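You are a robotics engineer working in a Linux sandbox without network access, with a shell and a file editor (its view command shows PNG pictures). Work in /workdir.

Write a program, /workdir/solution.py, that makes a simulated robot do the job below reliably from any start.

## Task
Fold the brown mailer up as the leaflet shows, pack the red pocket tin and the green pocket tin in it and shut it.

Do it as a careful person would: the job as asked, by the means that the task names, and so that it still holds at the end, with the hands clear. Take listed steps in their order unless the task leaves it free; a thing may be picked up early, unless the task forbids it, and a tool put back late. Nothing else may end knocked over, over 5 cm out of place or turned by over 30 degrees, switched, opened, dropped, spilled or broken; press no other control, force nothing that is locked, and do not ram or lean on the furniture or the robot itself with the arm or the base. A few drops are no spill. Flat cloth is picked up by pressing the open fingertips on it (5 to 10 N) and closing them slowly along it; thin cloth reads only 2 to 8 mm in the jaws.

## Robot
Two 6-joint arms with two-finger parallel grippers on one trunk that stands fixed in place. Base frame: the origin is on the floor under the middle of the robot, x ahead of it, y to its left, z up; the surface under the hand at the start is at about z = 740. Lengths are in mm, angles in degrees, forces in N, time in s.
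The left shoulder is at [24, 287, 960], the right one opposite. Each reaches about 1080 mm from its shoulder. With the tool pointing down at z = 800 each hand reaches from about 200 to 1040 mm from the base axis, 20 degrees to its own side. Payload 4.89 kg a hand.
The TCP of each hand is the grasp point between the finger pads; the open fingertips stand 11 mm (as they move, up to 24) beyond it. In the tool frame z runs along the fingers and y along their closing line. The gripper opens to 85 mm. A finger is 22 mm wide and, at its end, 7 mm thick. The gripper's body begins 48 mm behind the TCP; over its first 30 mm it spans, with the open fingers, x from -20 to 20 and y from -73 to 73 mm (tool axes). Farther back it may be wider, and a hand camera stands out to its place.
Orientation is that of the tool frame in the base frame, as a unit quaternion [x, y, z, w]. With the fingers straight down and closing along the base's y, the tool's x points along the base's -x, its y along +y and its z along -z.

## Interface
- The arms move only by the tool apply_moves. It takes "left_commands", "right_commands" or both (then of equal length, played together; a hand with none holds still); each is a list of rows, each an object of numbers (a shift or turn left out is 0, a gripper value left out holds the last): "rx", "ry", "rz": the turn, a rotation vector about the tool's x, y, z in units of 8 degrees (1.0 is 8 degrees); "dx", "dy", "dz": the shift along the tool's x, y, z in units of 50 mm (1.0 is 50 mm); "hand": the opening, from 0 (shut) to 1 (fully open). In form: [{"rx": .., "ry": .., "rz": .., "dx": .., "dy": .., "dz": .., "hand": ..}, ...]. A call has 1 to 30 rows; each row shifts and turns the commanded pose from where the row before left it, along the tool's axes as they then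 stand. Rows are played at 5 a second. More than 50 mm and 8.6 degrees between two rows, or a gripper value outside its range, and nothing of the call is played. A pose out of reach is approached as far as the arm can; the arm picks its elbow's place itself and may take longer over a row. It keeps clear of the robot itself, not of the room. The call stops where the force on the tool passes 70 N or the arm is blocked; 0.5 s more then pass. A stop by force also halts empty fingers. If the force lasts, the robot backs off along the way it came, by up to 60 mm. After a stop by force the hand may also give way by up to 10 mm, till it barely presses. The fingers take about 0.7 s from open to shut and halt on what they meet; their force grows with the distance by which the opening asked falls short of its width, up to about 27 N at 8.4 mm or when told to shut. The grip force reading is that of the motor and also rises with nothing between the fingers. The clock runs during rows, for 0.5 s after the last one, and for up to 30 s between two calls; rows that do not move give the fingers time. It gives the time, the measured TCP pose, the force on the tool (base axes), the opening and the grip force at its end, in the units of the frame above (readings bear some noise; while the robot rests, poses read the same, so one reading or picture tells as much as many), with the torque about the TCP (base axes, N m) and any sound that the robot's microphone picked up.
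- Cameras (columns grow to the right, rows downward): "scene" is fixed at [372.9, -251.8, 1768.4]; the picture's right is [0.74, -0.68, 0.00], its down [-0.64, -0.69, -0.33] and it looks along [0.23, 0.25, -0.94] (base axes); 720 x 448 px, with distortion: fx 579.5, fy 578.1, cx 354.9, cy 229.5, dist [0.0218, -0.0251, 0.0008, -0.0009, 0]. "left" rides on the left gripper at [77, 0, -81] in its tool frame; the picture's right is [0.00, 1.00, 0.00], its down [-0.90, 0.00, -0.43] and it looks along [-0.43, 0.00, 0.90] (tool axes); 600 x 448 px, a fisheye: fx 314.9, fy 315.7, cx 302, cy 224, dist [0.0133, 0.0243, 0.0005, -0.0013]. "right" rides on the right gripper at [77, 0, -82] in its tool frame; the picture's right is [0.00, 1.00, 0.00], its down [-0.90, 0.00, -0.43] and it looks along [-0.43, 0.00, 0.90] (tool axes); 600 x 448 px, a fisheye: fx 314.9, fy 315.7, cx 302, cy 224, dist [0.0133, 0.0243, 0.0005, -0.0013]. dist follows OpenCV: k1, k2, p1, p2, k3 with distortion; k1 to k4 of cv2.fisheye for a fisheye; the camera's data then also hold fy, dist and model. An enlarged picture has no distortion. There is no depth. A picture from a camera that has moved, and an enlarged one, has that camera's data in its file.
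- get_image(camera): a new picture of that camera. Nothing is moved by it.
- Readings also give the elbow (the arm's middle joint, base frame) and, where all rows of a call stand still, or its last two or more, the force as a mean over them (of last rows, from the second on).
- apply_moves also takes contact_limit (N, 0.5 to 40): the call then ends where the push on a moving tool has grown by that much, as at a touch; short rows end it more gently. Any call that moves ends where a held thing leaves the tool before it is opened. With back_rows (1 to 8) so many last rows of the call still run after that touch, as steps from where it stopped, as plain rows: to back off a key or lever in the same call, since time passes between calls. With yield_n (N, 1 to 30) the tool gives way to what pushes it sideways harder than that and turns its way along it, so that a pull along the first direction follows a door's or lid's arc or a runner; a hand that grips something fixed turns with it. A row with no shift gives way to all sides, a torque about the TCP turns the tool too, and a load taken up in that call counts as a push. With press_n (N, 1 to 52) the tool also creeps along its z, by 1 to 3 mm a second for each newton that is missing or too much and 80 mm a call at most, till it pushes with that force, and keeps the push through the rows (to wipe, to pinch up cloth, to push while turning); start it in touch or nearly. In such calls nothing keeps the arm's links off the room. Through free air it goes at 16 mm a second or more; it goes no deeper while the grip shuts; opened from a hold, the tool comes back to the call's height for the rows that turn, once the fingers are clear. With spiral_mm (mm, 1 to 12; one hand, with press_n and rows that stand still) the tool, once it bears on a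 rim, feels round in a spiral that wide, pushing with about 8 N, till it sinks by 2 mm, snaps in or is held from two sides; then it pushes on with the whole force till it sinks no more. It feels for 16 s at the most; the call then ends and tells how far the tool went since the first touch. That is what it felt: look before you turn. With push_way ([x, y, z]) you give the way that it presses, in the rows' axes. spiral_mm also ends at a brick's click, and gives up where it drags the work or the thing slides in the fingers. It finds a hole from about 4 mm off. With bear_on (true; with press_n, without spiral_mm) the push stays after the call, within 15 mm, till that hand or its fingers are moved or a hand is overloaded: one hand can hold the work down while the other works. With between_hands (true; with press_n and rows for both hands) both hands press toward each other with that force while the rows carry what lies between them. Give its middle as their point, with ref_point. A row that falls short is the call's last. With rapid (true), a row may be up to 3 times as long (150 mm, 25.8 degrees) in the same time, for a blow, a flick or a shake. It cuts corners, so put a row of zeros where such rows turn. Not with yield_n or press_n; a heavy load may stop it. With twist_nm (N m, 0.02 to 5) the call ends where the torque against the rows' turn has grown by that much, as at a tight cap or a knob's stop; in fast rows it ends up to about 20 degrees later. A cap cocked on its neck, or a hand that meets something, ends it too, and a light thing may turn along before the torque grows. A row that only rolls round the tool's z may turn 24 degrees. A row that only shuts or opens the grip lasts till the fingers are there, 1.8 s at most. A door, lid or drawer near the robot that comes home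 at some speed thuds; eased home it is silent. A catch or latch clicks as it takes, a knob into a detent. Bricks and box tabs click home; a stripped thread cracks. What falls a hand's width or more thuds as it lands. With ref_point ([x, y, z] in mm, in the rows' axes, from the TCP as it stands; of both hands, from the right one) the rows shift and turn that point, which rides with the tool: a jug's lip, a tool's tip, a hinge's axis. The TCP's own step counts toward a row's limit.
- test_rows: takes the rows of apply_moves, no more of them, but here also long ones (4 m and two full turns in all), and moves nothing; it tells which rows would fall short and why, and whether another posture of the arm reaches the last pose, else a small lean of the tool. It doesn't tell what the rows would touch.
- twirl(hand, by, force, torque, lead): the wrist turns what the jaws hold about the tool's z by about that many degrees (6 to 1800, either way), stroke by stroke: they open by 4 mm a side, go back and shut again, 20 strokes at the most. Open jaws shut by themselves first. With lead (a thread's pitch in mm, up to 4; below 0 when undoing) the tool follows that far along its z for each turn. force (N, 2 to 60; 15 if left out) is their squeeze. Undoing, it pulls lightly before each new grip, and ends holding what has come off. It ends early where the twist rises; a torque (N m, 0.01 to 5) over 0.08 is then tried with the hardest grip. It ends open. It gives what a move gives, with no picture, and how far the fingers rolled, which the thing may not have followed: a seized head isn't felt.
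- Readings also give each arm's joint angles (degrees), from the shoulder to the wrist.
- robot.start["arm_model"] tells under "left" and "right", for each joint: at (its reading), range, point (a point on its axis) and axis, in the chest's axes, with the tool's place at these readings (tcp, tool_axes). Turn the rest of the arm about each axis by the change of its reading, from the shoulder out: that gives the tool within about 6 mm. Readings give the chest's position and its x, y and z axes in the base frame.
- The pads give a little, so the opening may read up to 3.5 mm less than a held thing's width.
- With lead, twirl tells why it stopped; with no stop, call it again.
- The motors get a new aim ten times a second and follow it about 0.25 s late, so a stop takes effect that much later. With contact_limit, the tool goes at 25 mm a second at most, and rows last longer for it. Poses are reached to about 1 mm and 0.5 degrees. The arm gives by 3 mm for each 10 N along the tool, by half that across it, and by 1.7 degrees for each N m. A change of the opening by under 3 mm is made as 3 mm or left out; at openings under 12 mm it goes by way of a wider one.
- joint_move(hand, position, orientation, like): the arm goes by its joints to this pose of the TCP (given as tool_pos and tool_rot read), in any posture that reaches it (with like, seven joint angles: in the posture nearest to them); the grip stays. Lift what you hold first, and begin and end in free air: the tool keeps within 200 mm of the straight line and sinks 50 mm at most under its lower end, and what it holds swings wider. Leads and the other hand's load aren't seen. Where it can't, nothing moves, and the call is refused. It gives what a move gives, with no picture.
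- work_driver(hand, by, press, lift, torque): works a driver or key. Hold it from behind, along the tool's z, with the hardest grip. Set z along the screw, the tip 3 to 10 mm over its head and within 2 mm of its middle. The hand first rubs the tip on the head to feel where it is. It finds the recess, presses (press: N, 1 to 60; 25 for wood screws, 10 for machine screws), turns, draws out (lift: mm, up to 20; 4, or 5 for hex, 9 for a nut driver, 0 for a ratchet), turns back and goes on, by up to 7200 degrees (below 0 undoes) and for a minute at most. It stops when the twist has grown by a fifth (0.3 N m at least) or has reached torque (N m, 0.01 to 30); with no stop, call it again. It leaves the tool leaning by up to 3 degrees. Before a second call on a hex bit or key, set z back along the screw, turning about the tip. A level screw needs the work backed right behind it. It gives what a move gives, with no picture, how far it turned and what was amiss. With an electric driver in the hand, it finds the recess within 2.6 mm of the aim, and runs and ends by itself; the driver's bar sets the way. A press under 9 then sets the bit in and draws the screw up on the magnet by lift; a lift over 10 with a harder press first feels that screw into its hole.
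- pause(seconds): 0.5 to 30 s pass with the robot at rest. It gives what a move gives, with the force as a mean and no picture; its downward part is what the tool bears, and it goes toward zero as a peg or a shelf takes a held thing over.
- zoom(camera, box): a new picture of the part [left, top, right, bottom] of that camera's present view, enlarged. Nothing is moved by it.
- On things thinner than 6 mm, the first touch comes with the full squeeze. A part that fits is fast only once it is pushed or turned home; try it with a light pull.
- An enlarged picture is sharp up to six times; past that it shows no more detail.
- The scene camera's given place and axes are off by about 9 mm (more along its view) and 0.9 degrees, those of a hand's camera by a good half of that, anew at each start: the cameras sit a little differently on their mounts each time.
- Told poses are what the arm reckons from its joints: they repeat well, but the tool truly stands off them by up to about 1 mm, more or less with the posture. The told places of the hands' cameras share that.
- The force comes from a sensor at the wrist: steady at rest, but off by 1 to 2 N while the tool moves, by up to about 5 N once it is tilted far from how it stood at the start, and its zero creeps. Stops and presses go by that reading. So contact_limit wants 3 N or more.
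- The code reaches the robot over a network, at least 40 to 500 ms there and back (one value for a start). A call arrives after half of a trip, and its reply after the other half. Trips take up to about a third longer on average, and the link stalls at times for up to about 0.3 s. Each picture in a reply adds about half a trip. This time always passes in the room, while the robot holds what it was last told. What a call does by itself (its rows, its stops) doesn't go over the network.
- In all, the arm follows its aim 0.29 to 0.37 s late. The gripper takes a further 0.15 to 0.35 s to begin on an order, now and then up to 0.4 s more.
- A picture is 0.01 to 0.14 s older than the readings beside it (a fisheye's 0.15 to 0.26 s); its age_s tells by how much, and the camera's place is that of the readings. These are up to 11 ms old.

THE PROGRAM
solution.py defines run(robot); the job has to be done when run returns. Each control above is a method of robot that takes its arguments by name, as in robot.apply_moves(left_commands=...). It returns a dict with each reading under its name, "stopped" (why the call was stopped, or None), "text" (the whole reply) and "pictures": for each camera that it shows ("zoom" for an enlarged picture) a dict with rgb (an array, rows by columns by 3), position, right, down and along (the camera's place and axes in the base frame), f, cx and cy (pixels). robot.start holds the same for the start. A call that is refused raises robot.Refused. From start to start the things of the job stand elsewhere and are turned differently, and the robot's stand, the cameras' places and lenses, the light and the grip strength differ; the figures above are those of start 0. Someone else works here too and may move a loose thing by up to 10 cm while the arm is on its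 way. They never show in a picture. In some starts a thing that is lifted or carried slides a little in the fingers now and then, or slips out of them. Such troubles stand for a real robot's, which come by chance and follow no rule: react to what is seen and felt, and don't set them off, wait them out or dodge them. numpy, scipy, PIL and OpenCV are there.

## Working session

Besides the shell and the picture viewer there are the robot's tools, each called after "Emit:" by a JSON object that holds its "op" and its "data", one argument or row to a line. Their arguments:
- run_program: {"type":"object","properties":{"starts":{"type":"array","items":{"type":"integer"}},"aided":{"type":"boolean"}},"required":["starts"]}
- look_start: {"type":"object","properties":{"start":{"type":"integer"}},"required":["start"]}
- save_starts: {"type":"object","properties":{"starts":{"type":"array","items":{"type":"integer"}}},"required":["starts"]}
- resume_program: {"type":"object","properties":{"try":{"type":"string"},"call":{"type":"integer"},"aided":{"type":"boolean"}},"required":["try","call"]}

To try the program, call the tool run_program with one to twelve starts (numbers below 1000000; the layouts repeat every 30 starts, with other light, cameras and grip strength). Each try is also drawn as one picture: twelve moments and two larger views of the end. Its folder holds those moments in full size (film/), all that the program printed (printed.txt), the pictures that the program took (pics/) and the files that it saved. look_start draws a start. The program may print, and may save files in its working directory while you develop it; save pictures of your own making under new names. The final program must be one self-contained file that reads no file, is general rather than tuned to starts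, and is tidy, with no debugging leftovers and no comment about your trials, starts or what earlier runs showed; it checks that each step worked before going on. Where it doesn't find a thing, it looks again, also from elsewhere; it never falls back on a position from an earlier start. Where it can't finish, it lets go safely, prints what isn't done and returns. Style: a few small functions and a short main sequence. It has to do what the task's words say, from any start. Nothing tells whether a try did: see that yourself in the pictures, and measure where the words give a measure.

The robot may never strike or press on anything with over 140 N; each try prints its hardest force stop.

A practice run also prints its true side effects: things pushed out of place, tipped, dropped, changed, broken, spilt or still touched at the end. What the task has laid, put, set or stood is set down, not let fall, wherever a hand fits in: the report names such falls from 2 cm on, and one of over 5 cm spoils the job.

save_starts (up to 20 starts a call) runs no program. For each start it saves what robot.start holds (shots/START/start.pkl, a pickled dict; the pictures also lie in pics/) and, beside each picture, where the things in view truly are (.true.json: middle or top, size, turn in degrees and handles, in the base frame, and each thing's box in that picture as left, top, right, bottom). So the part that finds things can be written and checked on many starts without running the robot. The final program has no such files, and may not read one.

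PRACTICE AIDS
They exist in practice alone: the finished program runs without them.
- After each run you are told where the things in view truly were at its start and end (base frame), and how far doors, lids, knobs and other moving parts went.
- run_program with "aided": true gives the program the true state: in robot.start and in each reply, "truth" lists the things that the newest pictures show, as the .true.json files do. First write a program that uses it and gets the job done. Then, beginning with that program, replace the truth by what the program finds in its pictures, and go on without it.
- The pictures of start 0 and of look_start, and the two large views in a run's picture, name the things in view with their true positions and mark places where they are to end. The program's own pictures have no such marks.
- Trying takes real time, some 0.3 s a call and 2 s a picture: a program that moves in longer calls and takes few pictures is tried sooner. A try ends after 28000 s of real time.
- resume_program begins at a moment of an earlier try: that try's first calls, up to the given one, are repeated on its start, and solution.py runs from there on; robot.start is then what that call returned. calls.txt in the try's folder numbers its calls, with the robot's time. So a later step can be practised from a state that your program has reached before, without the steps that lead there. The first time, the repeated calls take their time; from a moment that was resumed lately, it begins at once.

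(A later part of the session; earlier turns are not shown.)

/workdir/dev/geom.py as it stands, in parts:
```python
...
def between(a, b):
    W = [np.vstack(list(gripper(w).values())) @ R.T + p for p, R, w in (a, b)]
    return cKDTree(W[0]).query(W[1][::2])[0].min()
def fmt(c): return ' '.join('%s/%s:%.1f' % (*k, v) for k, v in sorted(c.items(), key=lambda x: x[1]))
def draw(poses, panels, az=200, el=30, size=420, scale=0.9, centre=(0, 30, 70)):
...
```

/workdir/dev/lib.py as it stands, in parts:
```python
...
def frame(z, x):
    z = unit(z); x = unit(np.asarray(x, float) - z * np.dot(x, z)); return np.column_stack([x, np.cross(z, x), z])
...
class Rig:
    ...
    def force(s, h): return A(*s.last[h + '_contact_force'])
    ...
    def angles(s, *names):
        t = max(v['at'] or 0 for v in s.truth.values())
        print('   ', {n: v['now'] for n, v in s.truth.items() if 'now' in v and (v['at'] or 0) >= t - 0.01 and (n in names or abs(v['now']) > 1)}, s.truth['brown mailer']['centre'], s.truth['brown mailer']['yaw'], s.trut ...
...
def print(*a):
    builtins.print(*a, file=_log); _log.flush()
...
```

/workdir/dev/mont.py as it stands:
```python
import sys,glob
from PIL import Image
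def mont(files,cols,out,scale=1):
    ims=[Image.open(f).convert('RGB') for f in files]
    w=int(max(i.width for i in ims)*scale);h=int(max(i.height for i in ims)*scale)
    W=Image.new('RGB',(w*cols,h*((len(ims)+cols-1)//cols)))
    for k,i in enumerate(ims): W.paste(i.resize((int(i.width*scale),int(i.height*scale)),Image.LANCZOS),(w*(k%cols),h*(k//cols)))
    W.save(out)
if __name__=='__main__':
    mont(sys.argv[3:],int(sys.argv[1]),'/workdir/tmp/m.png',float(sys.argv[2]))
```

```bash
mkdir -p /workdir/dev/src; cd /workdir/dev; cat > src/10_base.py <<'E'
"""Folds a flat roll-end mailer, packs two pocket tins in it and shuts it.

Mailer axes: u to the right, v toward the lid, w up, from the middle of the base panel.
A pose is (position, rotation, opening). Lengths are in mm, angles in degrees.
"""
import cv2
import numpy as np
from scipy.spatial.transform import Rotation

TABLE = 740.0
CARD = 2.8
HAND = {-1: "left", 1: "right"}
SIDES = (1, -1)


class Unfinished(Exception):
    """A step could not be done."""


# ---------------------------------------------------------------- geometry

def vec(*parts):
    return np.array(parts, float)


def unit(v):
    return np.asarray(v, float) / np.linalg.norm(v)


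def sin(degrees):
    return np.sin(np.radians(degrees))


def cos(degrees):
    return np.cos(np.radians(degrees))


def turn(axis, degrees):
    return Rotation.from_rotvec(unit(axis) * np.radians(degrees)).as_matrix()


def wrap(degrees):
    return (degrees + 180) % 360 - 180


def steps(first, last, step):
    return np.linspace(first, last, int(np.ceil(abs(last - first) / step)) + 1)


U, V, W = np.eye(3)


def tool(lean_u=0, lean_v=0, camera=-V):
    """Tool axes, pointing down, with the wrist leaning over by the two angles."""
    z = -unit([np.tan(np.radians(lean_u)), np.tan(np.radians(lean_v)), 1])
    x = unit(camera - z * (camera @ z))
    return np.column_stack([x, np.cross(z, x), z])


def finger_length(opening):
    """How far the fingertips stand beyond the TCP."""
    return np.sqrt(57.5 ** 2 - (opening / 2 - 5.7) ** 2) - 33.0


def tips_at(point, axes, opening=0.0):
    """The pose that has the middle between the fingertips at a point."""
    return point - axes[:, 2] * finger_length(opening), axes, opening


def touching(point, normal, axes):
    """The pose in which the shut fingertips just touch a surface, over a point of it."""
    return tips_at(point + normal * (11 * abs(normal @ axes[:, 0]) + 4.4 * abs(normal @ axes[:, 1])), axes)


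def shifted(pose, by, opening=None):
    return pose[0] + by, pose[1], pose[2] if opening is None else opening


def drawn_back(pose, distance, opening=None):
    return shifted(pose, -distance * pose[1][:, 2], opening)


def swung(pose, pivot, axis, degrees):
    rotation = turn(axis, degrees)
    return pivot + rotation @ (pose[0] - pivot), rotation @ pose[1], pose[2]


# ---------------------------------------------------------------- the arms

class Arms:
    """Plays lists of poses (base frame) on the hands, keyed by side: -1 left, 1 right."""

    def __init__(self, robot):
        self.robot = robot
        self.reading = robot.start
        self.aim = {side: self.pose(side) for side in SIDES}

    def read(self, side, name):
        return np.array(self.reading[f"{HAND[side]}_{name}"], float)

    def pose(self, side):
        axes = Rotation.from_quat(self.read(side, "tool_rot")).as_matrix()
        return self.read(side, "tool_pos"), axes, min(85.0, float(self.read(side, "grip_width")))

    def path(self, side, poses, step):
        """The poses, with as many between them as the limits of a row ask for."""
        path, (place, axes, _) = [], self.aim[side]
        for to_place, to_axes, opening in poses:
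            rotation = Rotation.from_matrix(axes.T @ to_axes).as_rotvec()
            count = int(np.ceil(max(1, np.linalg.norm(to_place - place) / step, np.linalg.norm(rotation) / 0.145)))
            for share in np.arange(1, count + 1) / count:
                path.append((place + share * (to_place - place),
                             axes @ Rotation.from_rotvec(share * rotation).as_matrix(), opening))
            place, axes = to_place, to_axes
        return path

    def row(self, side, pose):
        place, axes, _ = self.aim[side]
        shift = axes.T @ (pose[0] - place) / 50
        rotation = np.degrees(Rotation.from_matrix(axes.T @ pose[1]).as_rotvec()) / 8
        self.aim[side] = pose
        return dict(zip(("dx", "dy", "dz", "rx", "ry", "rz", "hand"), map(float, [*shift, *rotation, pose[2] / 85])))

    def move(self, ways, step=45, **limits):
        """Moves the hands together. Returns why they stopped early, or None."""
        paths = {side: self.path(side, poses, step) for side, poses in ways.items()}
        count = max(map(len, paths.values()))
        for first in range(0, count, 30):
            rows = {HAND[side] + "_commands": [self.row(side, path[min(i, len(path) - 1)])
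                                               for i in range(first, min(count, first + 30))]
                    for side, path in paths.items()}
            self.reading = self.robot.apply_moves(**rows, **limits)
            if self.reading["stopped"]:
                self.aim = {side: (*self.pose(side)[:2], self.aim[side][2]) for side in SIDES}
                return self.reading["stopped"]
        return None

E
cat > src/20_model.py <<'E'

# ---------------------------------------------------------------- the mailer

def mirrored(half):
    return half + [(-u, v) for u, v in half[::-1]]


def blank():
    """Panel: (parent, a point of its crease, the way it extends from there, outline when flat)."""
    ear = [(85, 54.3), (128, 54.3), (132.4, 59), (132.4, 96.8), (107.8, 111.2), (85, 112.8)]
    wing = [(77, 117.3), (85.5, 118.2), (95.2, 122), (103.8, 127.5), (114.5, 137.5), (122.7, 147.4),
            (131, 159.3), (131, 188), (77, 208.2)]
    panels = {
        "base": (None, (0, 0), (0, 0), mirrored([(88.3, -51.5), (88.3, 51.5)])),
        "front": ("base", (0, -51.5), (0, -1),
                  mirrored([(4, -104.5), (9, -108.5), (11, -114.8), (85, -114.8), (85, -51.5)])),
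        "back": ("base", (0, 51.5), (0, 1), mirrored([(85, 51.5), (85, 114.3)])),
        "lid": ("back", (0, 114.3), (0, 1), mirrored([(77.5, 114.3), (77.5, 214)])),
        "tuck": ("lid", (0, 214), (0, 1),
                 mirrored([(72.5, 214), (72.5, 248), (71, 256.8), (65.5, 265), (58, 269.7), (51, 271)])),
    }
    for side in SIDES:
        for name, parent, crease, outline in (
                ("front ear", "front", 85, [(u, -v) for u, v in ear]),
                ("back ear", "back", 85, ear),
                ("wing", "lid", 77, wing),
                ("outer", "base", 88.3, [(88.3, -51.5), (94, -53.3), (151.3, -53.3), (151.3, 53.3), (94, 53.3), (88.3, 51.5)]),
                ("top", ("outer", side), 151.3, [(151.3, -49.2), (158.2, -48.9), (158.2, 48.9), (151.3, 49.2)]),
                ("inner", ("top", side), 158.2, [(158.2, -48.9), (219.4, -46), (219.4, -8), (222.3, -8),
                                                 (222.3, 8), (219.4, 8), (219.4, 46), (158.2, 48.9)])):
            panels[name, side] = (parent, (side * crease, 0), (side, 0), [(side * u, v) for u, v in outline])
    return {name: (parent, vec(*point, 0), vec(*way, 0), np.array(outline, float))
            for name, (parent, point, way, outline) in panels.items()}


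PANELS = blank()


class Mailer:
    """Where the mailer lies and how far each of its creases is folded."""

    def __init__(self, x, y, yaw, folds=None):
        self.x, self.y, self.yaw = x, y, yaw
        self.folds = {name: 0.0 for name in PANELS if name != "base"} | (folds or {})

    @property
    def axes(self):
        return turn(W, self.yaw)

    @property
    def origin(self):
        return vec(self.x, self.y, TABLE + CARD / 2)

    def placed(self, pose):
        """A pose in the mailer's axes, told in the base frame."""
        return self.origin + self.axes @ pose[0], self.axes @ pose[1], pose[2]

    def frames(self, folds=None):
        """For each panel, the rotation and shift that take its flat outline to where it stands."""
        folds, frames = self.folds | (folds or {}), {"base": (np.eye(3), np.zeros(3))}
        for name, (parent, point, way, _) in PANELS.items():
            if parent:
                (axes, shift), fold = frames[parent], turn(np.cross(way, W), folds[name])
                frames[name] = axes @ fold, shift + axes @ (point - fold @ point)
        return frames

    def outside(self, name, u, v, folds=None):
        """A point of a panel's outer face (given as on the flat blank) and the face's normal."""
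        axes, shift = self.frames(folds)[name]
        return shift + axes @ vec(u, v, -CARD / 2), -axes[:, 2]

E
cat > src/40_paths.py <<'E'

# ---------------------------------------------------------------- paths, in the mailer's axes

def pressing(u, v, axes, depth=6.5):
    """Holds the card down: the arm gives like a spring, so the depth sets the force."""
    return touching(vec(u, v, CARD / 2 - depth), W, axes)


def under_edge(edge, axes, flank, thickness, overlap):
    """The pose in which a card's edge lies on the fingers' flank, the tips reaching past it."""
    return tips_at(edge - flank * thickness + axes[:, 2] * overlap, axes)


def front_wall_path(mailer, first, last):
    axes = tool(0, -30)
    return [under_edge(mailer.outside("front", 35, -114.8, {"front": fold})[0], axes, -axes[:, 0], 11, 10)
            if fold < 60 else
            tips_at(mailer.outside("front", 35, -104.8, {"front": fold})[0] + 11 * axes[:, 0], axes)
            for fold in steps(first, last, 7)]


def pinch_pose(mailer, side, opening=0.0):
    """Takes the front wall from above, near one end."""
    pose = tips_at(vec(side * 42, -51.5, 36), tool(side * 25, 0, side * U), 0)
    return shifted(swung(pose, vec(0, -51.5, 0), U, 90 - mailer.folds["front"]), 0, opening)


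def lid_lift_path(mailer, first, last):
    """The right hand takes the tuck flap's side edge on its flank and swings the back wall up."""
    axes, path = tool(45), []
    for fold in steps(first, last, 4):
        edge, normal = mailer.outside("tuck", 72.5, 232, {"back": fold, "lid": min(6, max(0, fold / 3))})
        clear = 12 * abs(normal @ axes[:, 1]) + 11 * abs(normal @ axes[:, 0])
        path.append(tips_at(edge + normal * clear - 18 * U - min(0, normal @ axes[:, 2] * -25) * normal, axes))
    return path

E
cat > chk.py <<'E'
import sys,glob,numpy as np,cv2
sys.path.insert(0,'/workdir/dev')
import geom
for f in sorted(glob.glob('/workdir/dev/src/*.py')): exec(compile(open(f).read(),f,'exec'))
np.set_printoptions(precision=1,suppress=True,linewidth=200)
def pan(m,folds=None):
    return {n:(R,t,PANELS[n][3]) for n,(R,t) in m.frames(folds).items()}
def nm(c): return {(a,b if isinstance(b,str) else b[0]+'LR'[b[1]>0]):v for (a,b),v in c.items()}
def rep(tag,pose,m,folds=None,other=None,near=8):
    print(tag,geom.fmt(nm(geom.clear(pose,pan(m,folds),near))),'' if other is None else '| hands %.0f'%geom.between(pose,other))
def pics(ims,cols=4):
    while len(ims)%cols: ims.append(ims[0]*0+255)
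    cv2.imwrite('/workdir/tmp/m.png',np.vstack([np.hstack(ims[i:i+cols]) for i in range(0,len(ims),cols)]))
E
cat > /tmp/t.py <<'E'
exec(open('/workdir/dev/chk.py').read())
m=Mailer(0,0,0)
h=pressing(-45,22,tool(-15,10,-U),0)
ims=[]
for f,p in zip(steps(-3,160,7),front_wall_path(m,-3,160)):
    rep('%.0f'%f,p,m,{'front':f},h); 
    if f>130: rep('     h',h,m,{'front':f})
ims.append(geom.draw([h,p],pan(m,{'front':f}),az=90,el=10))
m=Mailer(0,0,0,{'front':85})
h=pinch_pose(m,-1); rep('pinch',h,m); ims.append(geom.draw([h],pan(m)))
h=pressing(-45,20,tool(-15,-15,-U),0)
for f,p in zip(steps(0,90,4),lid_lift_path(m,0,90)):
    F={'back':f,'lid':min(6,f/3)}
    rep('%.0f'%f,p,m,F,h); 
    if f>70: rep('     h',h,m,F)
ims.append(geom.draw([h,p],pan(m,F)))
pics(ims)
E
python3 /tmp/t.py
```

```text
-3 padP/table:-23.0 padN/table:-23.0 fol/table:-15.8 padP/front:0.2 padN/front:0.2 fol/front:3.5 link/table:7.7 | hands 124
4 padP/table:-15.5 padN/table:-15.5 fol/table:-8.3 padP/front:0.3 padN/front:0.3 fol/front:3.5 | hands 124
11 padP/table:-8.0 padN/table:-8.0 fol/table:-0.8 padP/front:0.3 padN/front:0.3 fol/front:3.5 | hands 124
17 padP/table:-0.7 padN/table:-0.7 padP/front:0.3 padN/front:0.3 fol/front:3.5 fol/table:6.5 | hands 123
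24 padP/front:0.3 padN/front:0.3 fol/front:3.5 padP/table:6.4 padN/table:6.4 | hands 122
31 padP/front:0.2 padN/front:0.2 fol/front:3.5 | hands 119
38 padP/front:0.2 padN/front:0.2 fol/front:3.5 | hands 114
45 padP/front:0.1 padN/front:0.1 fol/front:3.5 | hands 109
51 padP/front:0.1 padN/front:0.1 fol/front:3.5 | hands 103
58 padP/front:0.0 padN/front:0.0 fol/front:3.5 | hands 98
65 padP/front:-0.0 padN/front:-0.0 fol/front:4.0 | hands 93
72 padP/front:-0.0 padN/front:-0.0 fol/front:4.7 | hands 88
78 padP/front:-0.0 padN/front:-0.0 fol/front:5.3 | hands 83
85 padP/front:-0.0 padN/front:-0.0 fol/front:5.9 | hands 78
92 padP/front:0.0 padN/front:0.0 fol/front:6.3 | hands 73
99 padP/front:-0.0 padN/front:-0.0 fol/front:6.7 | hands 68
106 padP/front:-0.0 padN/front:-0.0 fol/front:7.0 | hands 63
112 padP/front:0.0 padN/front:0.0 fol/front:7.1 | hands 58
119 padP/front:-0.0 padN/front:-0.0 fol/front:7.2 | hands 54
126 padP/front:-0.0 padN/front:-0.0 fol/front:7.2 | hands 49
133 padP/front:-0.0 padN/front:-0.0 fol/front:7.1 | hands 45
     h padP/base:-0.0 padN/base:0.8 padP/table:2.8 padN/table:3.6 fol/base:5.6 
140 padP/front:-0.0 padN/front:-0.0 fol/front:6.8 | hands 41
     h padP/base:-0.0 padN/base:0.8 padP/table:2.8 padN/table:3.6 fol/base:5.6 
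146 padP/front:0.0 padN/front:0.0 fol/front:6.5 | hands 37
     h padP/base:-0.0 padN/base:0.8 padP/table:2.8 padN/table:3.6 fol/base:5.6 
153 padP/front:-1.2 padN/front:-1.2 fol/front:5.3 | hands 34
     h padP/base:-0.0 padN/base:0.8 padP/table:2.8 padN/table:3.6 fol/base:5.6 fol/front:8.0 
160 padP/front:-1.4 padN/front:-1.4 fol/front:3.0 padP/base:7.1 padN/base:7.1 | hands 33
     h padP/base:-0.0 padN/base:0.8 padP/table:2.8 padN/table:3.6 fol/front:4.0 fol/base:5.6 
pinch padP/front:-1.4 padN/front:-1.4 fol/front:-1.4 link/front:2.1 
0 fol/table:-30.2 padN/table:-29.3 padP/table:-26.2 link/table:-14.5 padP/tuck:-1.1 fol/tuck:-1.0 link/lid:4.5 padN/tuck:5.8 link/wingR:6.2 padP/lid:7.0 padN/lid:7.4 link/tuck:7.7 | hands 180
4 fol/table:-16.0 padN/table:-15.1 padP/table:-11.9 fol/tuck:-1.3 padP/tuck:-1.1 link/table:-0.3 link/lid:5.2 padN/tuck:5.8 link/tuck:5.9 | hands 181
8 fol/table:-1.4 fol/tuck:-1.3 padP/tuck:-1.0 padN/table:-0.5 padP/table:2.6 link/tuck:4.3 padN/tuck:5.7 link/lid:7.2 | hands 181
12 fol/tuck:-1.4 padP/tuck:-1.0 link/tuck:3.0 padN/tuck:5.7 | hands 180
16 fol/tuck:-1.4 padP/tuck:-1.0 link/tuck:2.5 padN/tuck:5.6 | hands 180
20 fol/tuck:-1.4 padP/tuck:-1.0 link/tuck:2.2 padN/tuck:5.5 | hands 178
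23 fol/tuck:-1.2 padP/tuck:-0.9 link/tuck:2.2 padN/tuck:5.4 | hands 176
27 fol/tuck:-1.3 padP/tuck:-0.9 link/tuck:2.2 padN/tuck:5.2 | hands 175
31 fol/tuck:-1.1 padP/tuck:-0.8 link/tuck:2.3 padN/tuck:5.1 | hands 174
35 fol/tuck:-1.3 padP/tuck:-0.8 link/tuck:2.5 padN/tuck:4.9 | hands 173
39 fol/tuck:-1.2 padP/tuck:-0.7 link/tuck:2.6 padN/tuck:4.7 | hands 171
43 fol/tuck:-1.1 padP/tuck:-0.7 link/tuck:2.9 padN/tuck:4.5 | hands 165
47 fol/tuck:-1.2 padP/tuck:-0.6 link/tuck:3.2 padN/tuck:4.2 | hands 159
51 fol/tuck:-0.7 padP/tuck:-0.6 link/tuck:3.9 padN/tuck:3.9 | hands 154
55 padP/tuck:-0.5 fol/tuck:-0.2 padN/tuck:3.6 link/tuck:4.7 | hands 149
59 padP/tuck:-0.5 fol/tuck:0.5 padN/tuck:3.2 link/tuck:5.3 | hands 144
63 padP/tuck:0.1 fol/tuck:1.3 padN/tuck:2.8 link/tuck:6.0 | hands 140
67 padP/tuck:0.1 fol/tuck:1.8 padN/tuck:2.4 link/tuck:6.8 | hands 136
70 padP/tuck:0.1 padN/tuck:1.9 fol/tuck:2.2 link/tuck:7.5 | hands 133
     h padN/base:-0.0 link/front:0.7 padP/base:1.1 padN/table:2.8 padP/table:3.9 fol/base:4.8 link/front earL:6.8 fol/table:7.6 
74 padP/tuck:0.1 padN/tuck:1.4 fol/tuck:2.8 | hands 125
     h padN/base:-0.0 link/front:0.7 padP/base:1.1 padN/table:2.8 padP/table:3.9 fol/base:4.8 link/front earL:6.8 fol/table:7.6 
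78 padP/tuck:0.0 padN/tuck:0.8 fol/tuck:3.1 | hands 117
     h padN/base:-0.0 link/front:0.7 padP/base:1.1 padN/table:2.8 padP/table:3.9 fol/base:4.8 link/front earL:6.8 link/wingL:7.3 fol/table:7.6 link/lid:7.6 
82 padP/tuck:0.0 padN/tuck:0.3 fol/tuck:3.4 | hands 109
     h padN/base:-0.0 link/wingL:0.5 link/front:0.7 link/lid:0.7 padP/base:1.1 padN/table:2.8 padP/table:3.9 fol/base:4.8 link/front earL:6.8 fol/table:7.6 
86 padN/tuck:0.2 padP/tuck:0.3 fol/tuck:3.7 | hands 102
     h link/lid:-1.4 link/wingL:-1.2 padN/base:-0.0 link/front:0.7 padP/base:1.1 padN/table:2.8 padP/table:3.9 fol/base:4.8 link/front earL:6.8 fol/table:7.6 
90 padN/tuck:0.6 padP/tuck:0.9 fol/tuck:3.9 | hands 96
     h link/lid:-1.4 link/wingL:-1.1 padN/base:-0.0 link/front:0.7 padP/base:1.1 padN/table:2.8 padP/table:3.9 fol/base:4.8 link/front earL:6.8 link/back:7.2 fol/table:7.6 
```

View /workdir/tmp/m.png

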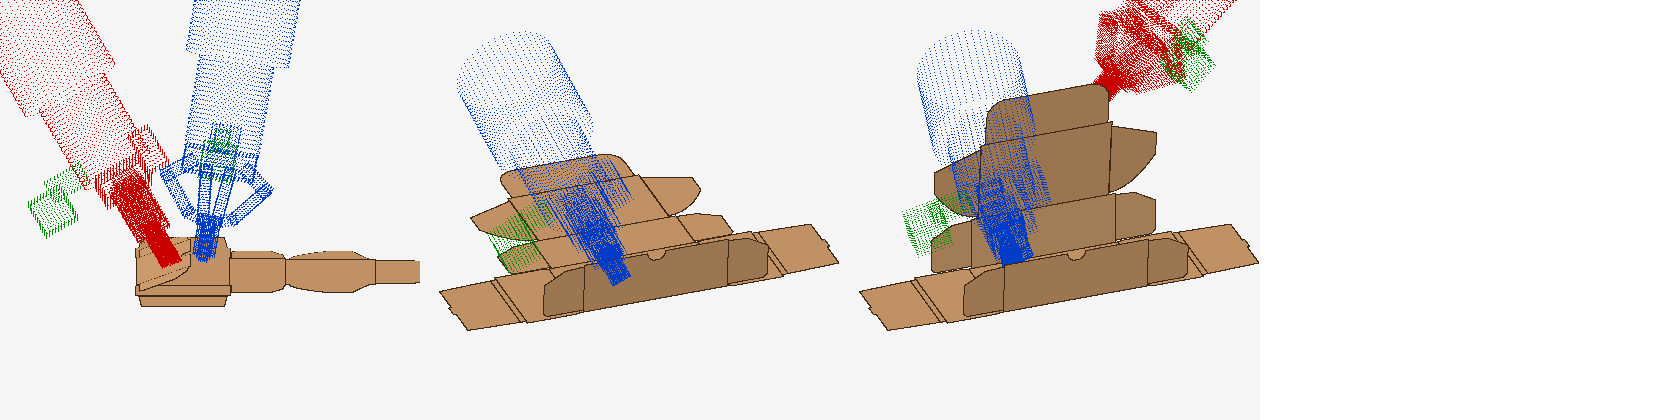

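```bash
cd /workdir/dev; cat >> chk.py <<'E'
def sweep(tag,poses,m,folds,other=None,near=8):
    best={};hb=1e9
    for i,(p,F) in enumerate(zip(poses,folds)):
        for k,v in nm(geom.clear(p,pan(m,F),near)).items():
            k=(k[0].replace('padP','pad').replace('padN','pad'),k[1])
            if v<best.get(k,(99,))[0]: best[k]=(v,i)
        if other is not None:
            hb=min(hb,geom.between(p,other))
            for k,v in nm(geom.clear(other,pan(m,F),near)).items():
                k=('H'+k[0][:3],k[1])
                if v<best.get(k,(99,))[0] and k[1] not in('base','table'): best[k]=(v,i)
    print(tag,'n=%d'%len(poses),' '.join('%s/%s:%.1f@%d'%(*k,*v) for k,v in sorted(best.items(),key=lambda x:x[1])),'' if other is None else '| hands %.0f'%hb)
E
cat > src/40_paths.py <<'E'

# ---------------------------------------------------------------- paths, in the mailer's axes

def pressing(u, v, axes, depth=6.5):
    """Holds the card down: the arm gives like a spring, so the depth sets the force."""
    return touching(vec(u, v, CARD / 2 - depth), W, axes)


def front_wall_path(mailer, first, last):
    """The right hand takes the front wall's edge on its flank, then pushes it over with the tips."""
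    axes, path = tool(0, -30), []
    for fold in steps(first, last, 7):
        edge, normal = mailer.outside("front", 35, -114.8, {"front": fold})
        if fold < 60:
            path.append(tips_at(edge + 11 * axes[:, 0] + 10 * axes[:, 2], axes))
        else:
            path.append(touching(mailer.outside("front", 35, -104.8 + 11 * min(1, (fold - 60) / 60), {"front": fold})[0], normal, axes))
    return path


def pinch_pose(mailer, side, opening=0.0):
    """Takes the front wall from above, near one end."""
    pose = tips_at(vec(side * 42, -51.5, 36), tool(side * 25, 0, side * U))
    return shifted(swung(pose, vec(0, -51.5, 0), U, 90 - mailer.folds["front"]), 0, opening)


def lid_lift_path(mailer, first, last):
    """The right hand takes the tuck flap's side edge on its flank and swings the back wall up."""
    axes, path = tool(45), []
    for fold in steps(first, last, 5):
        edge, normal = mailer.outside("tuck", 72.5, 234, {"back": fold, "lid": min(6, fold / 3)})
        path.append(tips_at(edge - 10 * U + normal * (11 + 17 * max(0, cos(fold))), axes))
    return path


def back_wall_path(mailer, first, last):
    """The right hand pulls the tuck flap over, slides down to the back wall and pushes that on."""
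    def on(name, v, fold, lean):
        return touching(*mailer.outside(name, 0, v, {"back": fold, "lid": 4}), tool(0, lean, U))

    path = []
    for fold in steps(first, 90, 6):
        edge, _ = mailer.outside("tuck", 0, 271, {"back": fold, "lid": 4})
        path.append(tips_at(edge + vec(0, 12, -20), tool(0, 0, U)))
    path += [on("tuck", 250, fold, (fold - 90) / 2) for fold in steps(96, 126, 6)]
    path += [on("lid", v, 126, 18) for v in steps(235, 125, 20)]
    return path + [on("back", 103, fold, 18) for fold in steps(126, last, 6)]

E
cat > src/50_bench.py <<'E'

# ---------------------------------------------------------------- the bench

class Bench:
    """The two hands at work on the mailer. Poses are in the mailer's axes."""

    def __init__(self, robot):
        self.robot = robot
        self.arms = Arms(robot)
        self.mailer = None

    def move(self, ways, **limits):
        placed = {side: [self.mailer.placed(pose) for pose in poses] for side, poses in ways.items()}
        return self.arms.move(placed, **limits)

    def aim(self, side):
        place, axes, opening = self.arms.aim[side]
        return self.mailer.axes.T @ (place - self.mailer.origin), self.mailer.axes.T @ axes, opening

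    def over(self, side, poses):
        """The way to the first of the poses, over the top of the mailer, and on through them."""
        top = max((shift + PANELS[name][3] @ axes[:, :2].T)[:, 2].max()
                  for name, (axes, shift) in self.mailer.frames().items())
        ends = self.aim(side), poses[0]
        height = max(top + 60, *(pose[0][2] for pose in ends))
        return [shifted(pose, W * (height - pose[0][2])) for pose in ends] + list(poses)

    def go(self, ways):
        return self.move({side: self.over(side, poses) for side, poses in ways.items()})

    def park(self, *sides):
        self.go({side: [tips_at(vec(side * 300, 0, 200), tool(), 0)] for side in sides})

E
cat > dbg.py <<'E'

# ================= development layer
import builtins, pickle
np.set_printoptions(precision=1, suppress=True, linewidth=200)
_log = open('log.txt', 'w')
def print(*a):
    builtins.print(*a, file=_log); _log.flush()
def _key(n):
    n = n.replace('brown mailer ', ''); s = {'left': -1, 'right': 1}.get(n.split()[0])
    if s: n = n.split(' ', 1)[1]
    n = {'front wall': 'front', 'back wall': 'back', 'wall top': 'top', 'outer wall': 'outer', 'inner wall': 'inner', 'lid wing': 'wing', 'tuck flap': 'tuck'}.get(n, n)
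    return (n, s) if s else n
def _nm(k): return k if isinstance(k, str) else ''.join(w[0] for w in k[0].split()).upper() + 'lr'[k[1] > 0] if ' ' in k[0] else k[0][:3] + 'LR'[k[1] > 0]
class Spy:
    def __init__(s, robot):
        s._r = robot; s.start = robot.start; s.Refused = robot.Refused; s.truth = {}; s.n = 0; s.t = 0; s.note(robot.start)
    def note(s, r):
        s.t = r.get('time_s', s.t)
        for t in r.get('truth') or []:
            s.truth[_key(t['name'])] = dict(t, at=s.n)
    def __getattr__(s, name):
        f = getattr(s._r, name)
        def call(*a, **k):
            r = f(*a, **k); s.n += 1; s.note(r)
            if name in ('apply_moves', 'joint_move'):
                if r['stopped']: print('  #%d STOP' % s.n, r['stopped'][:160])
                odd = {k: v for k, v in r.items() if k not in ('stopped', 'text', 'time_s', 'truth', 'pictures', 'chest position', 'chest axes') and not any(k.endswith(e) for e in ('tool_pos', 'tool_rot', 'contact_force', 'moment', 'grip_width', 'grip_force', 'joint angles', 'elbow'))}
                if odd: print('  #%d' % s.n, str(odd)[:300])
            return r
        return call
    def mailer(s):
        t = s.truth['brown mailer']
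        return Mailer(t['centre'][0], t['centre'][1], t['yaw'], {k: v['now'] for k, v in s.truth.items() if 'now' in v})
def tell(b, tag=''):
    s = b.robot; t = s.truth.get('brown mailer'); out = ''
    if t: out = '%s yaw %s tilt %s ' % (t['centre'], t['yaw'], t['tilt']) + ' '.join('%s%s=%.0f' % (_nm(k), '' if v['at'] == s.n else '?', v['now']) for k, v in s.truth.items() if 'now' in v and abs(v['now']) > 1.5)
    F = ' '.join('%s F%s e%.0f w%.0f' % ('LR'[h > 0], b.mailer.axes.T @ b.arms.read(h, 'contact_force'), np.linalg.norm(b.arms.pose(h)[0] - b.arms.aim[h][0]), b.arms.pose(h)[2]) for h in (-1, 1))
    print('#%d t%.0f' % (s.n, s.t), tag, '|', out.replace('.0', ''), '|', F)
def shot(b, cam='scene', r=190, at=(0, 20, 60)):
    if cam != 'scene': return b.robot.get_image(camera=cam)
    if not hasattr(b, '_sc'):
        b._sc = (b.robot.start.get('pictures') or {}).get('scene') or b.robot.get_image(camera='scene')['pictures']['scene']
    c = b._sc; d = b.mailer.origin + b.mailer.axes @ vec(*at) - c['position']; z = d @ c['along']
    x, y, h = c['cx'] + c['f'] * (d @ c['right']) / z, c['cy'] + c['f'] * (d @ c['down']) / z, c['f'] * r / z
    return b.robot.zoom(camera='scene', box=[int(max(0, x - 1.3 * h)), int(max(0, y - h)), int(min(719, x + 1.3 * h)), int(min(447, y + h))])
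def aided_look(b, tag='look', pic=True):
    if pic: shot(b)
    b.mailer = b.robot.mailer(); tell(b, tag)
def trace(b, ways, every=3, tag='', **kw):
    n = max(map(len, ways.values()))
    for i in range(0, n, every):
        b.move({s: p[i:i + every] or p[-1:] for s, p in ways.items()}, **kw); tell(b, '%s%d' % (tag, min(n, i + every)))
def begin(robot):
    b = Bench(Spy(robot))
    if not b.robot.truth: b.robot.get_image(camera='scene')
    b.mailer = b.robot.mailer(); tell(b, 'begin'); return b
E
cat > b.sh <<'E'
#!/bin/bash
cd /workdir; cat dev/src/*.py dev/dbg.py - > solution.py; python3 -m py_compile solution.py
E
cat > /tmp/t.py <<'E'
exec(open('/workdir/dev/chk.py').read())
m=Mailer(0,0,0)
h=pressing(-45,22,tool(-15,10),0)
sweep('front',front_wall_path(m,-3,160),m,[{'front':f} for f in steps(-3,160,7)],h)
m=Mailer(0,0,0,{'front':85})
h=pressing(-40,20,tool(-15,-12),0)
sweep('lift',lid_lift_path(m,12,85),m,[{'back':f,'lid':min(6,f/3)} for f in steps(12,85,5)],h)
h=pressing(-147,20,tool(-25,0),0)
P=back_wall_path(m,35,155)
F=[{'back':f,'lid':4 if f<140 else 4-(f-140)*1.8} for f in [*steps(35,90,6),*steps(96,126,6),*[126]*len(steps(235,125,20)),*steps(126,155,6)]]
sweep('back',P,m,F,h)
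E
python3 /tmp/t.py
```

```text
front n=25 pad/table:-23.0@0 fol/table:-15.8@0 pad/front:-0.0@10 fol/front:3.5@8 Hpad/front:4.9@24 link/table:7.7@0 | hands 29
lift n=16 fol/tuck:0.2@0 pad/tuck:1.3@10 Hblk/lid:2.5@15 Hblk/wingL:2.6@15 | hands 108
back n=30 fol/tuck:-1.3@11 pad/tuck:-1.3@11 Hlin/wingL:-1.3@13 pad/back:-0.0@25 pad/lid:-0.0@21 Hpad/outerL:0.0@0 Hpad/topL:0.3@0 fol/lid:0.8@24 fol/back:1.9@24 Hfol/innerL:2.5@0 Hfol/topL:3.4@0 Hpad/innerL:4.0@0 Hfol/outerL:6.2@0 Hfol/back earL:6.4@29 | hands 75
```

```bash
cd /workdir; dev/b.sh <<'E'
def run(robot):
    b = begin(robot); m = b.mailer
    b.park(1, -1)
    P = front_wall_path(m, -3, 150)
    b.go({-1: [pressing(-45, 22, tool(-15, 10))], 1: [shifted(P[0], vec(0, -30, -5))]}); tell(b, 'held')
    trace(b, {1: P}, 4, 'front')
    back = front_wall_path(m, 150, 66)
    trace(b, {1: back}, 2, 'ret')
    b.move({1: [shifted(back[-1], vec(0, -20, 20))]})
    b.park(1, -1); aided_look(b); m = b.mailer
    g = pinch_pose(m, -1)
    b.go({-1: [drawn_back(g, 50, 30), shifted(g, 0, 30), g]}); tell(b, 'pinched')
    g = shifted(g, vec(0, 60, 1)); b.move({-1: [g]}, step=20); aided_look(b, 'moved', False); m = b.mailer
    g = b.aim(-1)
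    up = swung(g, vec(-131, 0, 0), V, -14)
    P = lid_lift_path(m, 11, 80)
    b.move({-1: [up], 1: b.over(1, [shifted(P[0], 40 * U)])}); shot(b); tell(b, 'rolled')
    b.move({1: [P[0]]}, step=20); tell(b, 'under')
    b.move({-1: [g]}); tell(b, 'down')
    b.move({-1: [shifted(g, 0, 30), drawn_back(g, 50, 30)]}); shot(b); tell(b, 'free')
    b.go({-1: [pressing(-40, 20, tool(-15, -15))]}); tell(b, 'held')
    trace(b, {1: P}, 3, 'lift')
    back = lid_lift_path(m, 80, 25)
    b.move({1: back + [shifted(back[-1], 70 * U)]})
    b.park(1, -1); aided_look(b); m = b.mailer
    P = back_wall_path(m, m.folds['back'] - 3, 150)
    b.go({-1: [pressing(-146, 20, tool(-25, 0, -U))], 1: [shifted(P[0], 10 * V)]}); tell(b, 'held')
    trace(b, {1: P}, 3, 'back'); shot(b)
    b.move({1: P[::-1][:-6] + [shifted(P[6], vec(0, 30, 30))]})
    b.park(1, -1); aided_look(b)
E
```

```text
(no output)
```

Emit:
{"op": "run_program", "data": {
  "starts": [9],
  "aided": true
}}

```text
start 9: the program ran to its end; ended at 108 s after 52 calls; force stops 0; side effects: none; picture: runs/015_start9/film.png
truly, at the start (base frame, mm): brown mailer middle [554.0, -14.0, 741.0], turned -87.0 degrees; red pocket tin middle [617.0, 267.0, 749.0], turned 150.0 degrees; brown mailer inside top [558.0, -14.0, 743.0], turned -87.0 degrees; green pocket tin middle [742.0, -205.0, 749.0], turned -35.0 degrees; brown mailer right inner wall middle [562.0, -203.0, 741.0], turned to -0.0 degrees (shut 90.0, open 0.0); brown mailer right wall top middle [561.0, -169.0, 741.0], turned to -0.0 degrees (shut 90.0, open 0.0); brown mailer right outer wall middle [559.0, -134.0, 741.0], turned to -0.0 degrees (shut 90.0, open 0.0); brown mailer right front ear middle [477.0, -125.0,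 741.0], turned to -0.0 degrees (shut 90.0, open 0.0); brown mailer left inner wall middle [546.0, 174.0, 741.0], turned to -0.0 degrees (shut 90.0, open 0.0); brown mailer left wall top middle [547.0, 140.0, 741.0], turned to -0.0 degrees (shut 90.0, open 0.0); brown mailer left back ear middle [631.0, 97.0, 741.0], turned to 0.0 degrees (shut 90.0, open 0.0); brown mailer right back ear middle [640.0, -118.0, 741.0], turned to 0.0 degrees (shut 90.0, open 0.0); brown mailer left lid wing middle [714.0, 93.0, 741.0], turned to 0.0 degrees (shut 90.0, open 0.0); brown mailer left outer wall middle [549.0, 106.0, 741.0], turned to -0.0 degrees (shut 90.0, open 0.0); brown mailer front wall middle [472.0, -18.0, 741.0], turned to -0.0 degrees (shut 90.0, open 0.0); brown mailer right lid wing middle [723.0, -107.0, 741.0], turned to 0.0 degrees (shut 90.0, open 0.0)
truly, at the end (base frame, mm): brown mailer middle [614.0, -7.0, 742.0], turned -82.0 degrees; red pocket tin middle [617.0, 267.0, 749.0], turned 150.0 degrees; brown mailer inside top [618.0, -7.0, 743.0], turned -82.0 degrees; green pocket tin middle [742.0, -205.0, 749.0], turned -35.0 degrees; brown mailer left front ear middle [540.0, 91.0, 770.0], turned to -1.2 degrees (shut 90.0, open 0.0); brown mailer left inner wall middle [588.0, 180.0, 743.0], turned to 1.1 degrees (shut 90.0, open 0.0); brown mailer left wall top middle [593.0, 146.0, 742.0], turned to 1.1 degrees (shut 90.0, open 0.0); brown mailer left outer wall middle [598.0, 112.0, 742.0], turned to 0.2 degrees (shut 90.0, open 0.0); brown mailer left back ear middle [680.0, 111.0, 742.0], turned to 0.6 degrees (shut 90.0, open 0.0); brown mailer front wall middle [555.0, -15.0, 772.0], turned to 75.3 degrees (shut 90.0, open 0.0); brown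 mailer tuck flap middle [854.0, 26.0, 742.0], turned to 0.1 degrees (shut 90.0, open 0.0); leaflet middle [982.0, 130.0, 873.0], turned -88.0 degrees; brown mailer lid middle [777.0, 16.0, 742.0], turned to 0.2 degrees (shut 90.0, open 0.0); brown mailer right lid wing middle [791.0, -83.0, 742.0], turned to 0.1 degrees (shut 90.0, open 0.0); brown mailer left lid wing middle [763.0, 115.0, 742.0], turned to 0.9 degrees (shut 90.0, open 0.0); brown mailer back wall middle [697.0, 4.0, 741.0], turned to -0.0 degrees (shut 90.0, open 0.0)
truly, parts that move: brown mailer right inner wall turns from 90 (shut) to 0 (open) degrees: -0 at the start, -0 to -0 on the way, -0 at the end; brown mailer right wall top turns from 90 (shut) to 0 (open) degrees: -0 at the start, -0 to -0 on the way, -0 at the end; brown mailer right outer wall turns from 90 (shut) to 0 (open) degrees: -0 at the start, -0 to 0.5 on the way, 0 at the end; brown mailer right front ear turns from 90 (shut) to 0 (open) degrees: -0 at the start, -9.9 to -0 on the way, -1.1 at the end; brown mailer left inner wall turns from 90 (shut) to 0 (open) degrees: -0 at the start, -0 to 4.5 on the way, 1.1 at the end; brown mailer left wall top turns from 90 (shut) to 0 (open) degrees: -0 at the start, -0 to 6.5 on the way, 1.1 at the end; brown mailer left back ear turns from 90 (shut) to 0 (open) degrees: 0 at the start, 0 to 0.6 on the way, 0.6 at the end; brown mailer right back ear turns from 90 (shut) to 0 (open) degrees: 0 at the start, 0 to 0.1 on the way, 0.1 at the end
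```

```bash
cd /workdir; cat > dev/last.sh <<'E'
#!/bin/bash
cd /workdir; d=$(ls -d runs/* | tail -1); echo $d; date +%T; cat $d/log.txt; n=$(ls $d/pics/*.png 2>/dev/null | grep -v '/000_' | tail -${3:-9}); [ -n "$n" ] && python3 dev/mont.py ${1:-3} ${2:-0.7} $n
E
chmod +x dev/last.sh; dev/last.sh
```

```text
runs/015_start9
23:56:40
#0 t0 begin | [554, -14, 741] yaw -87 tilt 0  | L F[0. 0. 0.] e0 w85 R F[0. 0. 0.] e0 w85
  #1 {"left joints allow a turn about the tool's z of": [170.0, -170.0], "right joints allow a turn about the tool's z of": [180.0, -160.0]}
  #2 {"left joints allow a turn about the tool's z of": [190.0, -150.0], "right joints allow a turn about the tool's z of": [140.0, -200.0]}
#2 t6 held | [554, -14, 741] yaw -87 tilt 0  | L F[-2.4 -4.4 14.8] e5 w0 R F[0.6 0.6 0. ] e0 w0
  #3 {"right joints allow a turn about the tool's z of": [140.0, -200.0]}
#3 t8 front4 | [555, -15, 744] yaw -87 tilt 3 front=9 back=3 | L F[-0.9 -2.2 14.8] e6 w0 R F[ 2.2 -2.5 -2.3] e1 w0
  #4 {"right joints allow a turn about the tool's z of": [140.0, -200.0]}
#4 t10 front8 | [558, -16, 747] yaw -86 tilt 6 front=29 back=6 | L F[ 0.5  1.6 15.7] e7 w0 R F[ 1.9 -4.7 -1.5] e2 w0
  #5 {"right joints allow a turn about the tool's z of": [140.0, -200.0]}
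#5 t12 front12 | [559, -16, 744] yaw -85 tilt 3 front=62 back=3 | L F[ 1.   2.6 13.9] e6 w0 R F[ 2.4 -3.4 -1.7] e1 w0
  #6 {"right joints allow a turn about the tool's z of": [140.0, -200.0]}
#6 t14 front16 | [559, -16, 742] yaw -85 tilt 0 front=93 | L F[ 1.9  3.6 12. ] e6 w0 R F[ 1.1 -3.  -0.8] e1 w0
  #7 {"right joints allow a turn about the tool's z of": [150.0, -200.0]}
#7 t16 front20 | [559, -16, 741] yaw -85 tilt 0 front=122 | L F[ 1.4  3.1 11.8] e6 w0 R F[ 0.8 -1.7  2.6] e2 w0
  #8 {"right joints allow a turn about the tool's z of": [150.0, -200.0]}
#8 t18 front23 | [559, -16, 741] yaw -85 tilt 0 FEr=-10 front=140 FEl=-10 | L F[ 1.8  3.8 11.5] e6 w0 R F[ 0.3 -4.5  8.3] e5 w0
  #9 {"right joints allow a turn about the tool's z of": [150.0, -200.0]}
#9 t19 ret2 | [559, -16, 741] yaw -85 tilt 0 FEr=-6 front=137 FEl=-6 | L F[ 1.2  3.8 10.6] e6 w0 R F[-0.  -0.5  3.1] e2 w0
  #10 {"right joints allow a turn about the tool's z of": [150.0, -200.0]}
#10 t21 ret4 | [559, -16, 741] yaw -85 tilt 0 front=123 | L F[ 1.3  3.5 11.2] e6 w0 R F[ 1.3 -0.7 -0.4] e0 w0
  #11 {"right joints allow a turn about the tool's z of": [150.0, -200.0]}
#11 t22 ret6 | [559, -16, 741] yaw -85 tilt 0 front=108 | L F[ 1.1  3.3 11.5] e6 w0 R F[0.6 0.1 0. ] e0 w0
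  #12 {"right joints allow a turn about the tool's z of": [140.0, -200.0]}
#12 t24 ret8 | [559, -16, 741] yaw -85 tilt 0 front=94 | L F[ 1.4  3.5 11. ] e6 w0 R F[ 0.8  0.7 -0.7] e0 w0
  #13 {"right joints allow a turn about the tool's z of": [140.0, -200.0]}
#13 t25 ret10 | [559, -16, 741] yaw -85 tilt 0 front=80 | L F[ 1.3  3.1 11.6] e6 w0 R F[ 0.5  0.6 -0.5] e1 w0
  #14 {"right joints allow a turn about the tool's z of": [140.0, -200.0]}
#14 t27 ret12 | [559, -16, 741] yaw -85 tilt 0 front=75 | L F[ 1.3  2.7 11.7] e6 w0 R F[ 0.9  0.8 -0.5] e1 w0
  #15 {"right joints allow a turn about the tool's z of": [140.0, -200.0]}
#15 t28 ret13 | [559, -16, 741] yaw -85 tilt 0 front=75 | L F[ 1.   2.5 11.6] e6 w0 R F[0.8 1.1 0.1] e1 w0
  #16 {"right joints allow a turn about the tool's z of": [140.0, -200.0]}
  #17 {"left joints allow a turn about the tool's z of": [170.0, -170.0], "right joints allow a turn about the tool's z of": [180.0, -170.0]}
#18 t33 look | [557, -16, 742] yaw -85 tilt 0 front?=75 | L F[0.8 0.8 0.4] e1 w0 R F[-0.4 -0.6  0.2] e1 w0
  #19 {"left joints allow a turn about the tool's z of": [110.0, -230.0]}
#19 t40 pinched | [557, -16, 742] yaw -85 tilt 0 front=75 | L F[ 1.2 -0.8 -0.9] e0 w3 R F[-0.2  0.1  0.1] e1 w0
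  #20 {"left joints allow a turn about the tool's z of": [110.0, -240.0]}
#20 t41 moved | [616, -11, 743] yaw -85 tilt 1 front=75 | L F[ 0.8 -2.4 -1.3] e1 w3 R F[0.  0.  0.3] e0 w0
  #21 {"left joints allow a turn about the tool's z of": [100.0, -240.0], "right joints allow a turn about the tool's z of": [180.0, -160.0]}
#22 t45 rolled | [616, -7, 775] yaw -85 tilt 14 innL=4 topL=6 outL=3 front=75 | L F[ 2.3 -2.7  0. ] e1 w3 R F[0.1 0.5 0.2] e1 w0
  #23 {"right joints allow a turn about the tool's z of": [170.0, -170.0]}
#23 t47 under | [616, -7, 775] yaw -85 tilt 14 innL=4 topL=6 outL=3 front=75 | L F[ 2.2 -2.1 -0.2] e1 w3 R F[ 0.6  0.7 -0.1] e1 w0
  #24 {"left joints allow a turn about the tool's z of": [110.0, -240.0]}
#24 t49 down | [617, -10, 749] yaw -84 tilt 7 front=82 | L F[ 0.  -1.1 -1.4] e1 w3 R F[ 1.6  0.2 -0.1] e0 w0
  #25 {"left joints allow a turn about the tool's z of": [100.0, -240.0]}
#26 t51 free | [614, -7, 742] yaw -82 tilt 0 front=75 | L F[ 1.1 -1.  -1.9] e1 w30 R F[ 0.5  0.7 -0.3] e1 w0
  #27 {"left joints allow a turn about the tool's z of": [200.0, -140.0]}
#27 t56 held | [615, -7, 741] yaw -82 tilt 0 front=75 | L F[ 0.3 -0.9  9.3] e5 w0 R F[0.4 0.6 0.2] e0 w0
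  #28 {"right joints allow a turn about the tool's z of": [170.0, -170.0]}
#28 t58 lift3 | [615, -7, 741] yaw -82 tilt 0 front=75 | L F[-0.3 -0.2  9. ] e5 w0 R F[ 0.2  0.6 -0.4] e1 w0
  #29 {"right joints allow a turn about the tool's z of": [170.0, -170.0]}
#29 t60 lift6 | [615, -7, 741] yaw -82 tilt 0 front=75 | L F[ 0.  -0.9  9.4] e5 w0 R F[-0.   1.1 -0.3] e1 w0
  #30 {"right joints allow a turn about the tool's z of": [170.0, -170.0]}
#30 t61 lift9 | [615, -7, 741] yaw -82 tilt 0 front=75 | L F[-0.  -0.4  8.7] e5 w0 R F[ 0.4  1.2 -0.4] e0 w0
  #31 {"right joints allow a turn about the tool's z of": [170.0, -170.0]}
#31 t63 lift12 | [615, -7, 741] yaw -82 tilt 0 front=75 | L F[-0.5 -0.4  9. ] e5 w0 R F[ 0.2  1.2 -0.1] e1 w0
  #32 {"right joints allow a turn about the tool's z of": [170.0, -170.0]}
#32 t65 lift15 | [615, -7, 741] yaw -82 tilt 0 front=75 | L F[-0.2 -0.5  8.8] e5 w0 R F[ 0.3  0.9 -0.3] e1 w0
  #33 {"right joints allow a turn about the tool's z of": [180.0, -160.0]}
  #34 {"left joints allow a turn about the tool's z of": [180.0, -170.0], "right joints allow a turn about the tool's z of": [180.0, -160.0]}
#35 t73 look | [614, -7, 742] yaw -82 tilt 0 front?=75 | L F[0.1 0.3 0.8] e1 w0 R F[ 0.2 -0.   0. ] e1 w0
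  #36 {'right hand out of reach, approached as far as the arm can': 'row 11 (row 11: joint 3 at its end (1 is at the shoulder); short by 4.0 mm and 1.0 degrees)', "left joints allow a turn about the tool's z of": [100.0, -240.0], "right joints allow a turn about the tool's z of": [240.0, -110.0]}
#36 t77 held | [614, -7, 742] yaw -82 tilt 0 front=75 | L F[ 1.3 -1.7 -1.3] e203 w0 R F[ 0.6 -0.2 -0.1] e233 w0
  #37 {"right joints allow a turn about the tool's z of": [0.0, 0.0]}
#37 t79 back3 | [614, -7, 742] yaw -82 tilt 0 front=75 | L F[ 0.9 -1.7 -0.7] e203 w0 R F[ 0.3 -0.1  0.4] e233 w0
  #38 {'right hand out of reach, approached as far as the arm can': 'row 1 (row 1: joint 3 at its end (1 is at the shoulder); short by 23.0 mm and 0.0 degrees)', "right joints allow a turn about the tool's z of": [230.0, -110.0]}
#38 t80 back6 | [614, -7, 742] yaw -82 tilt 0 front=75 | L F[ 0.8 -2.  -0.4] e203 w0 R F[0.1 0.1 0.2] e169 w0
  #39 {"right joints allow a turn about the tool's z of": [230.0, -110.0]}
#39 t82 back9 | [614, -7, 742] yaw -82 tilt 0 front=75 | L F[ 1.1 -1.5 -0.7] e203 w0 R F[ 0.5  0.1 -0.3] e165 w0
  #40 {"right joints allow a turn about the tool's z of": [230.0, -110.0]}
#40 t84 back12 | [614, -7, 742] yaw -82 tilt 0 front=75 | L F[ 1.4 -1.4 -1.3] e203 w0 R F[ 0.1  0.2 -0.4] e161 w0
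  #41 {"right joints allow a turn about the tool's z of": [230.0, -110.0]}
#41 t86 back15 | [614, -7, 742] yaw -82 tilt 0 front=75 | L F[ 1.  -1.  -0.9] e203 w0 R F[ 0.4  0.4 -0.3] e158 w0
  #42 {"right joints allow a turn about the tool's z of": [230.0, -120.0]}
#42 t87 back18 | [614, -7, 742] yaw -82 tilt 0 front=75 | L F[ 1.3 -0.9  0.5] e203 w0 R F[0.4 0.1 0.2] e158 w0
  #43 {"right joints allow a turn about the tool's z of": [230.0, -120.0]}
#43 t89 back21 | [614, -7, 742] yaw -82 tilt 0 front=75 | L F[ 1.2 -0.9  0.2] e203 w0 R F[ 0.2 -0.3  0.1] e160 w0
  #44 {"right joints allow a turn about the tool's z of": [230.0, -110.0]}
#44 t91 back24 | [614, -7, 742] yaw -82 tilt 0 front=75 | L F[ 0.6 -1.4 -0.2] e203 w0 R F[-0.2 -0.5 -0.1] e161 w0
  #45 {"right joints allow a turn about the tool's z of": [230.0, -110.0]}
#45 t92 back27 | [614, -7, 742] yaw -82 tilt 0 front=75 | L F[ 0.9 -1.5 -0.3] e203 w0 R F[-0.2 -0.4  0.2] e159 w0
  #46 {"right joints allow a turn about the tool's z of": [230.0, -110.0]}
#46 t94 back30 | [614, -7, 742] yaw -82 tilt 0 front=75 | L F[ 1.1 -1.6 -1.3] e203 w0 R F[-0.3 -0.7  0.1] e158 w0
  #47 {"right joints allow a turn about the tool's z of": [230.0, -110.0]}
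#47 t96 back33 | [614, -7, 742] yaw -82 tilt 0 front=75 | L F[ 1.  -2.  -0.8] e203 w0 R F[ 0.4 -0.1  0.2] e159 w0
  #48 {"right joints allow a turn about the tool's z of": [230.0, -110.0]}
#48 t98 back35 | [614, -7, 742] yaw -82 tilt 0 front=75 | L F[ 0.9 -1.7 -0.7] e203 w0 R F[0.  0.  0.4] e159 w0
  #50 {'right hand out of reach, approached as far as the arm can': 'row 30 (row 30: joint 3 at its end (1 is at the shoulder); short by 38.0 mm and 0.0 degrees)', "right joints allow a turn about the tool's z of": [230.0, -110.0]}
  #51 {'right hand out of reach, approached as far as the arm can': 'row 1 (row 1: joint 3 at its end (1 is at the shoulder); short by 23.0 mm and 0.0 degrees)', "left joints allow a turn about the tool's z of": [100.0, -240.0], "right joints allow a turn about the tool's z of": [230.0, -110.0]}
#52 t107 look | [614, -7, 742] yaw -82 tilt 0 front=75 | L F[ 1.1 -1.3 -1. ] e140 w0 R F[ 0.5 -0.1 -0.2] e338 w0
```

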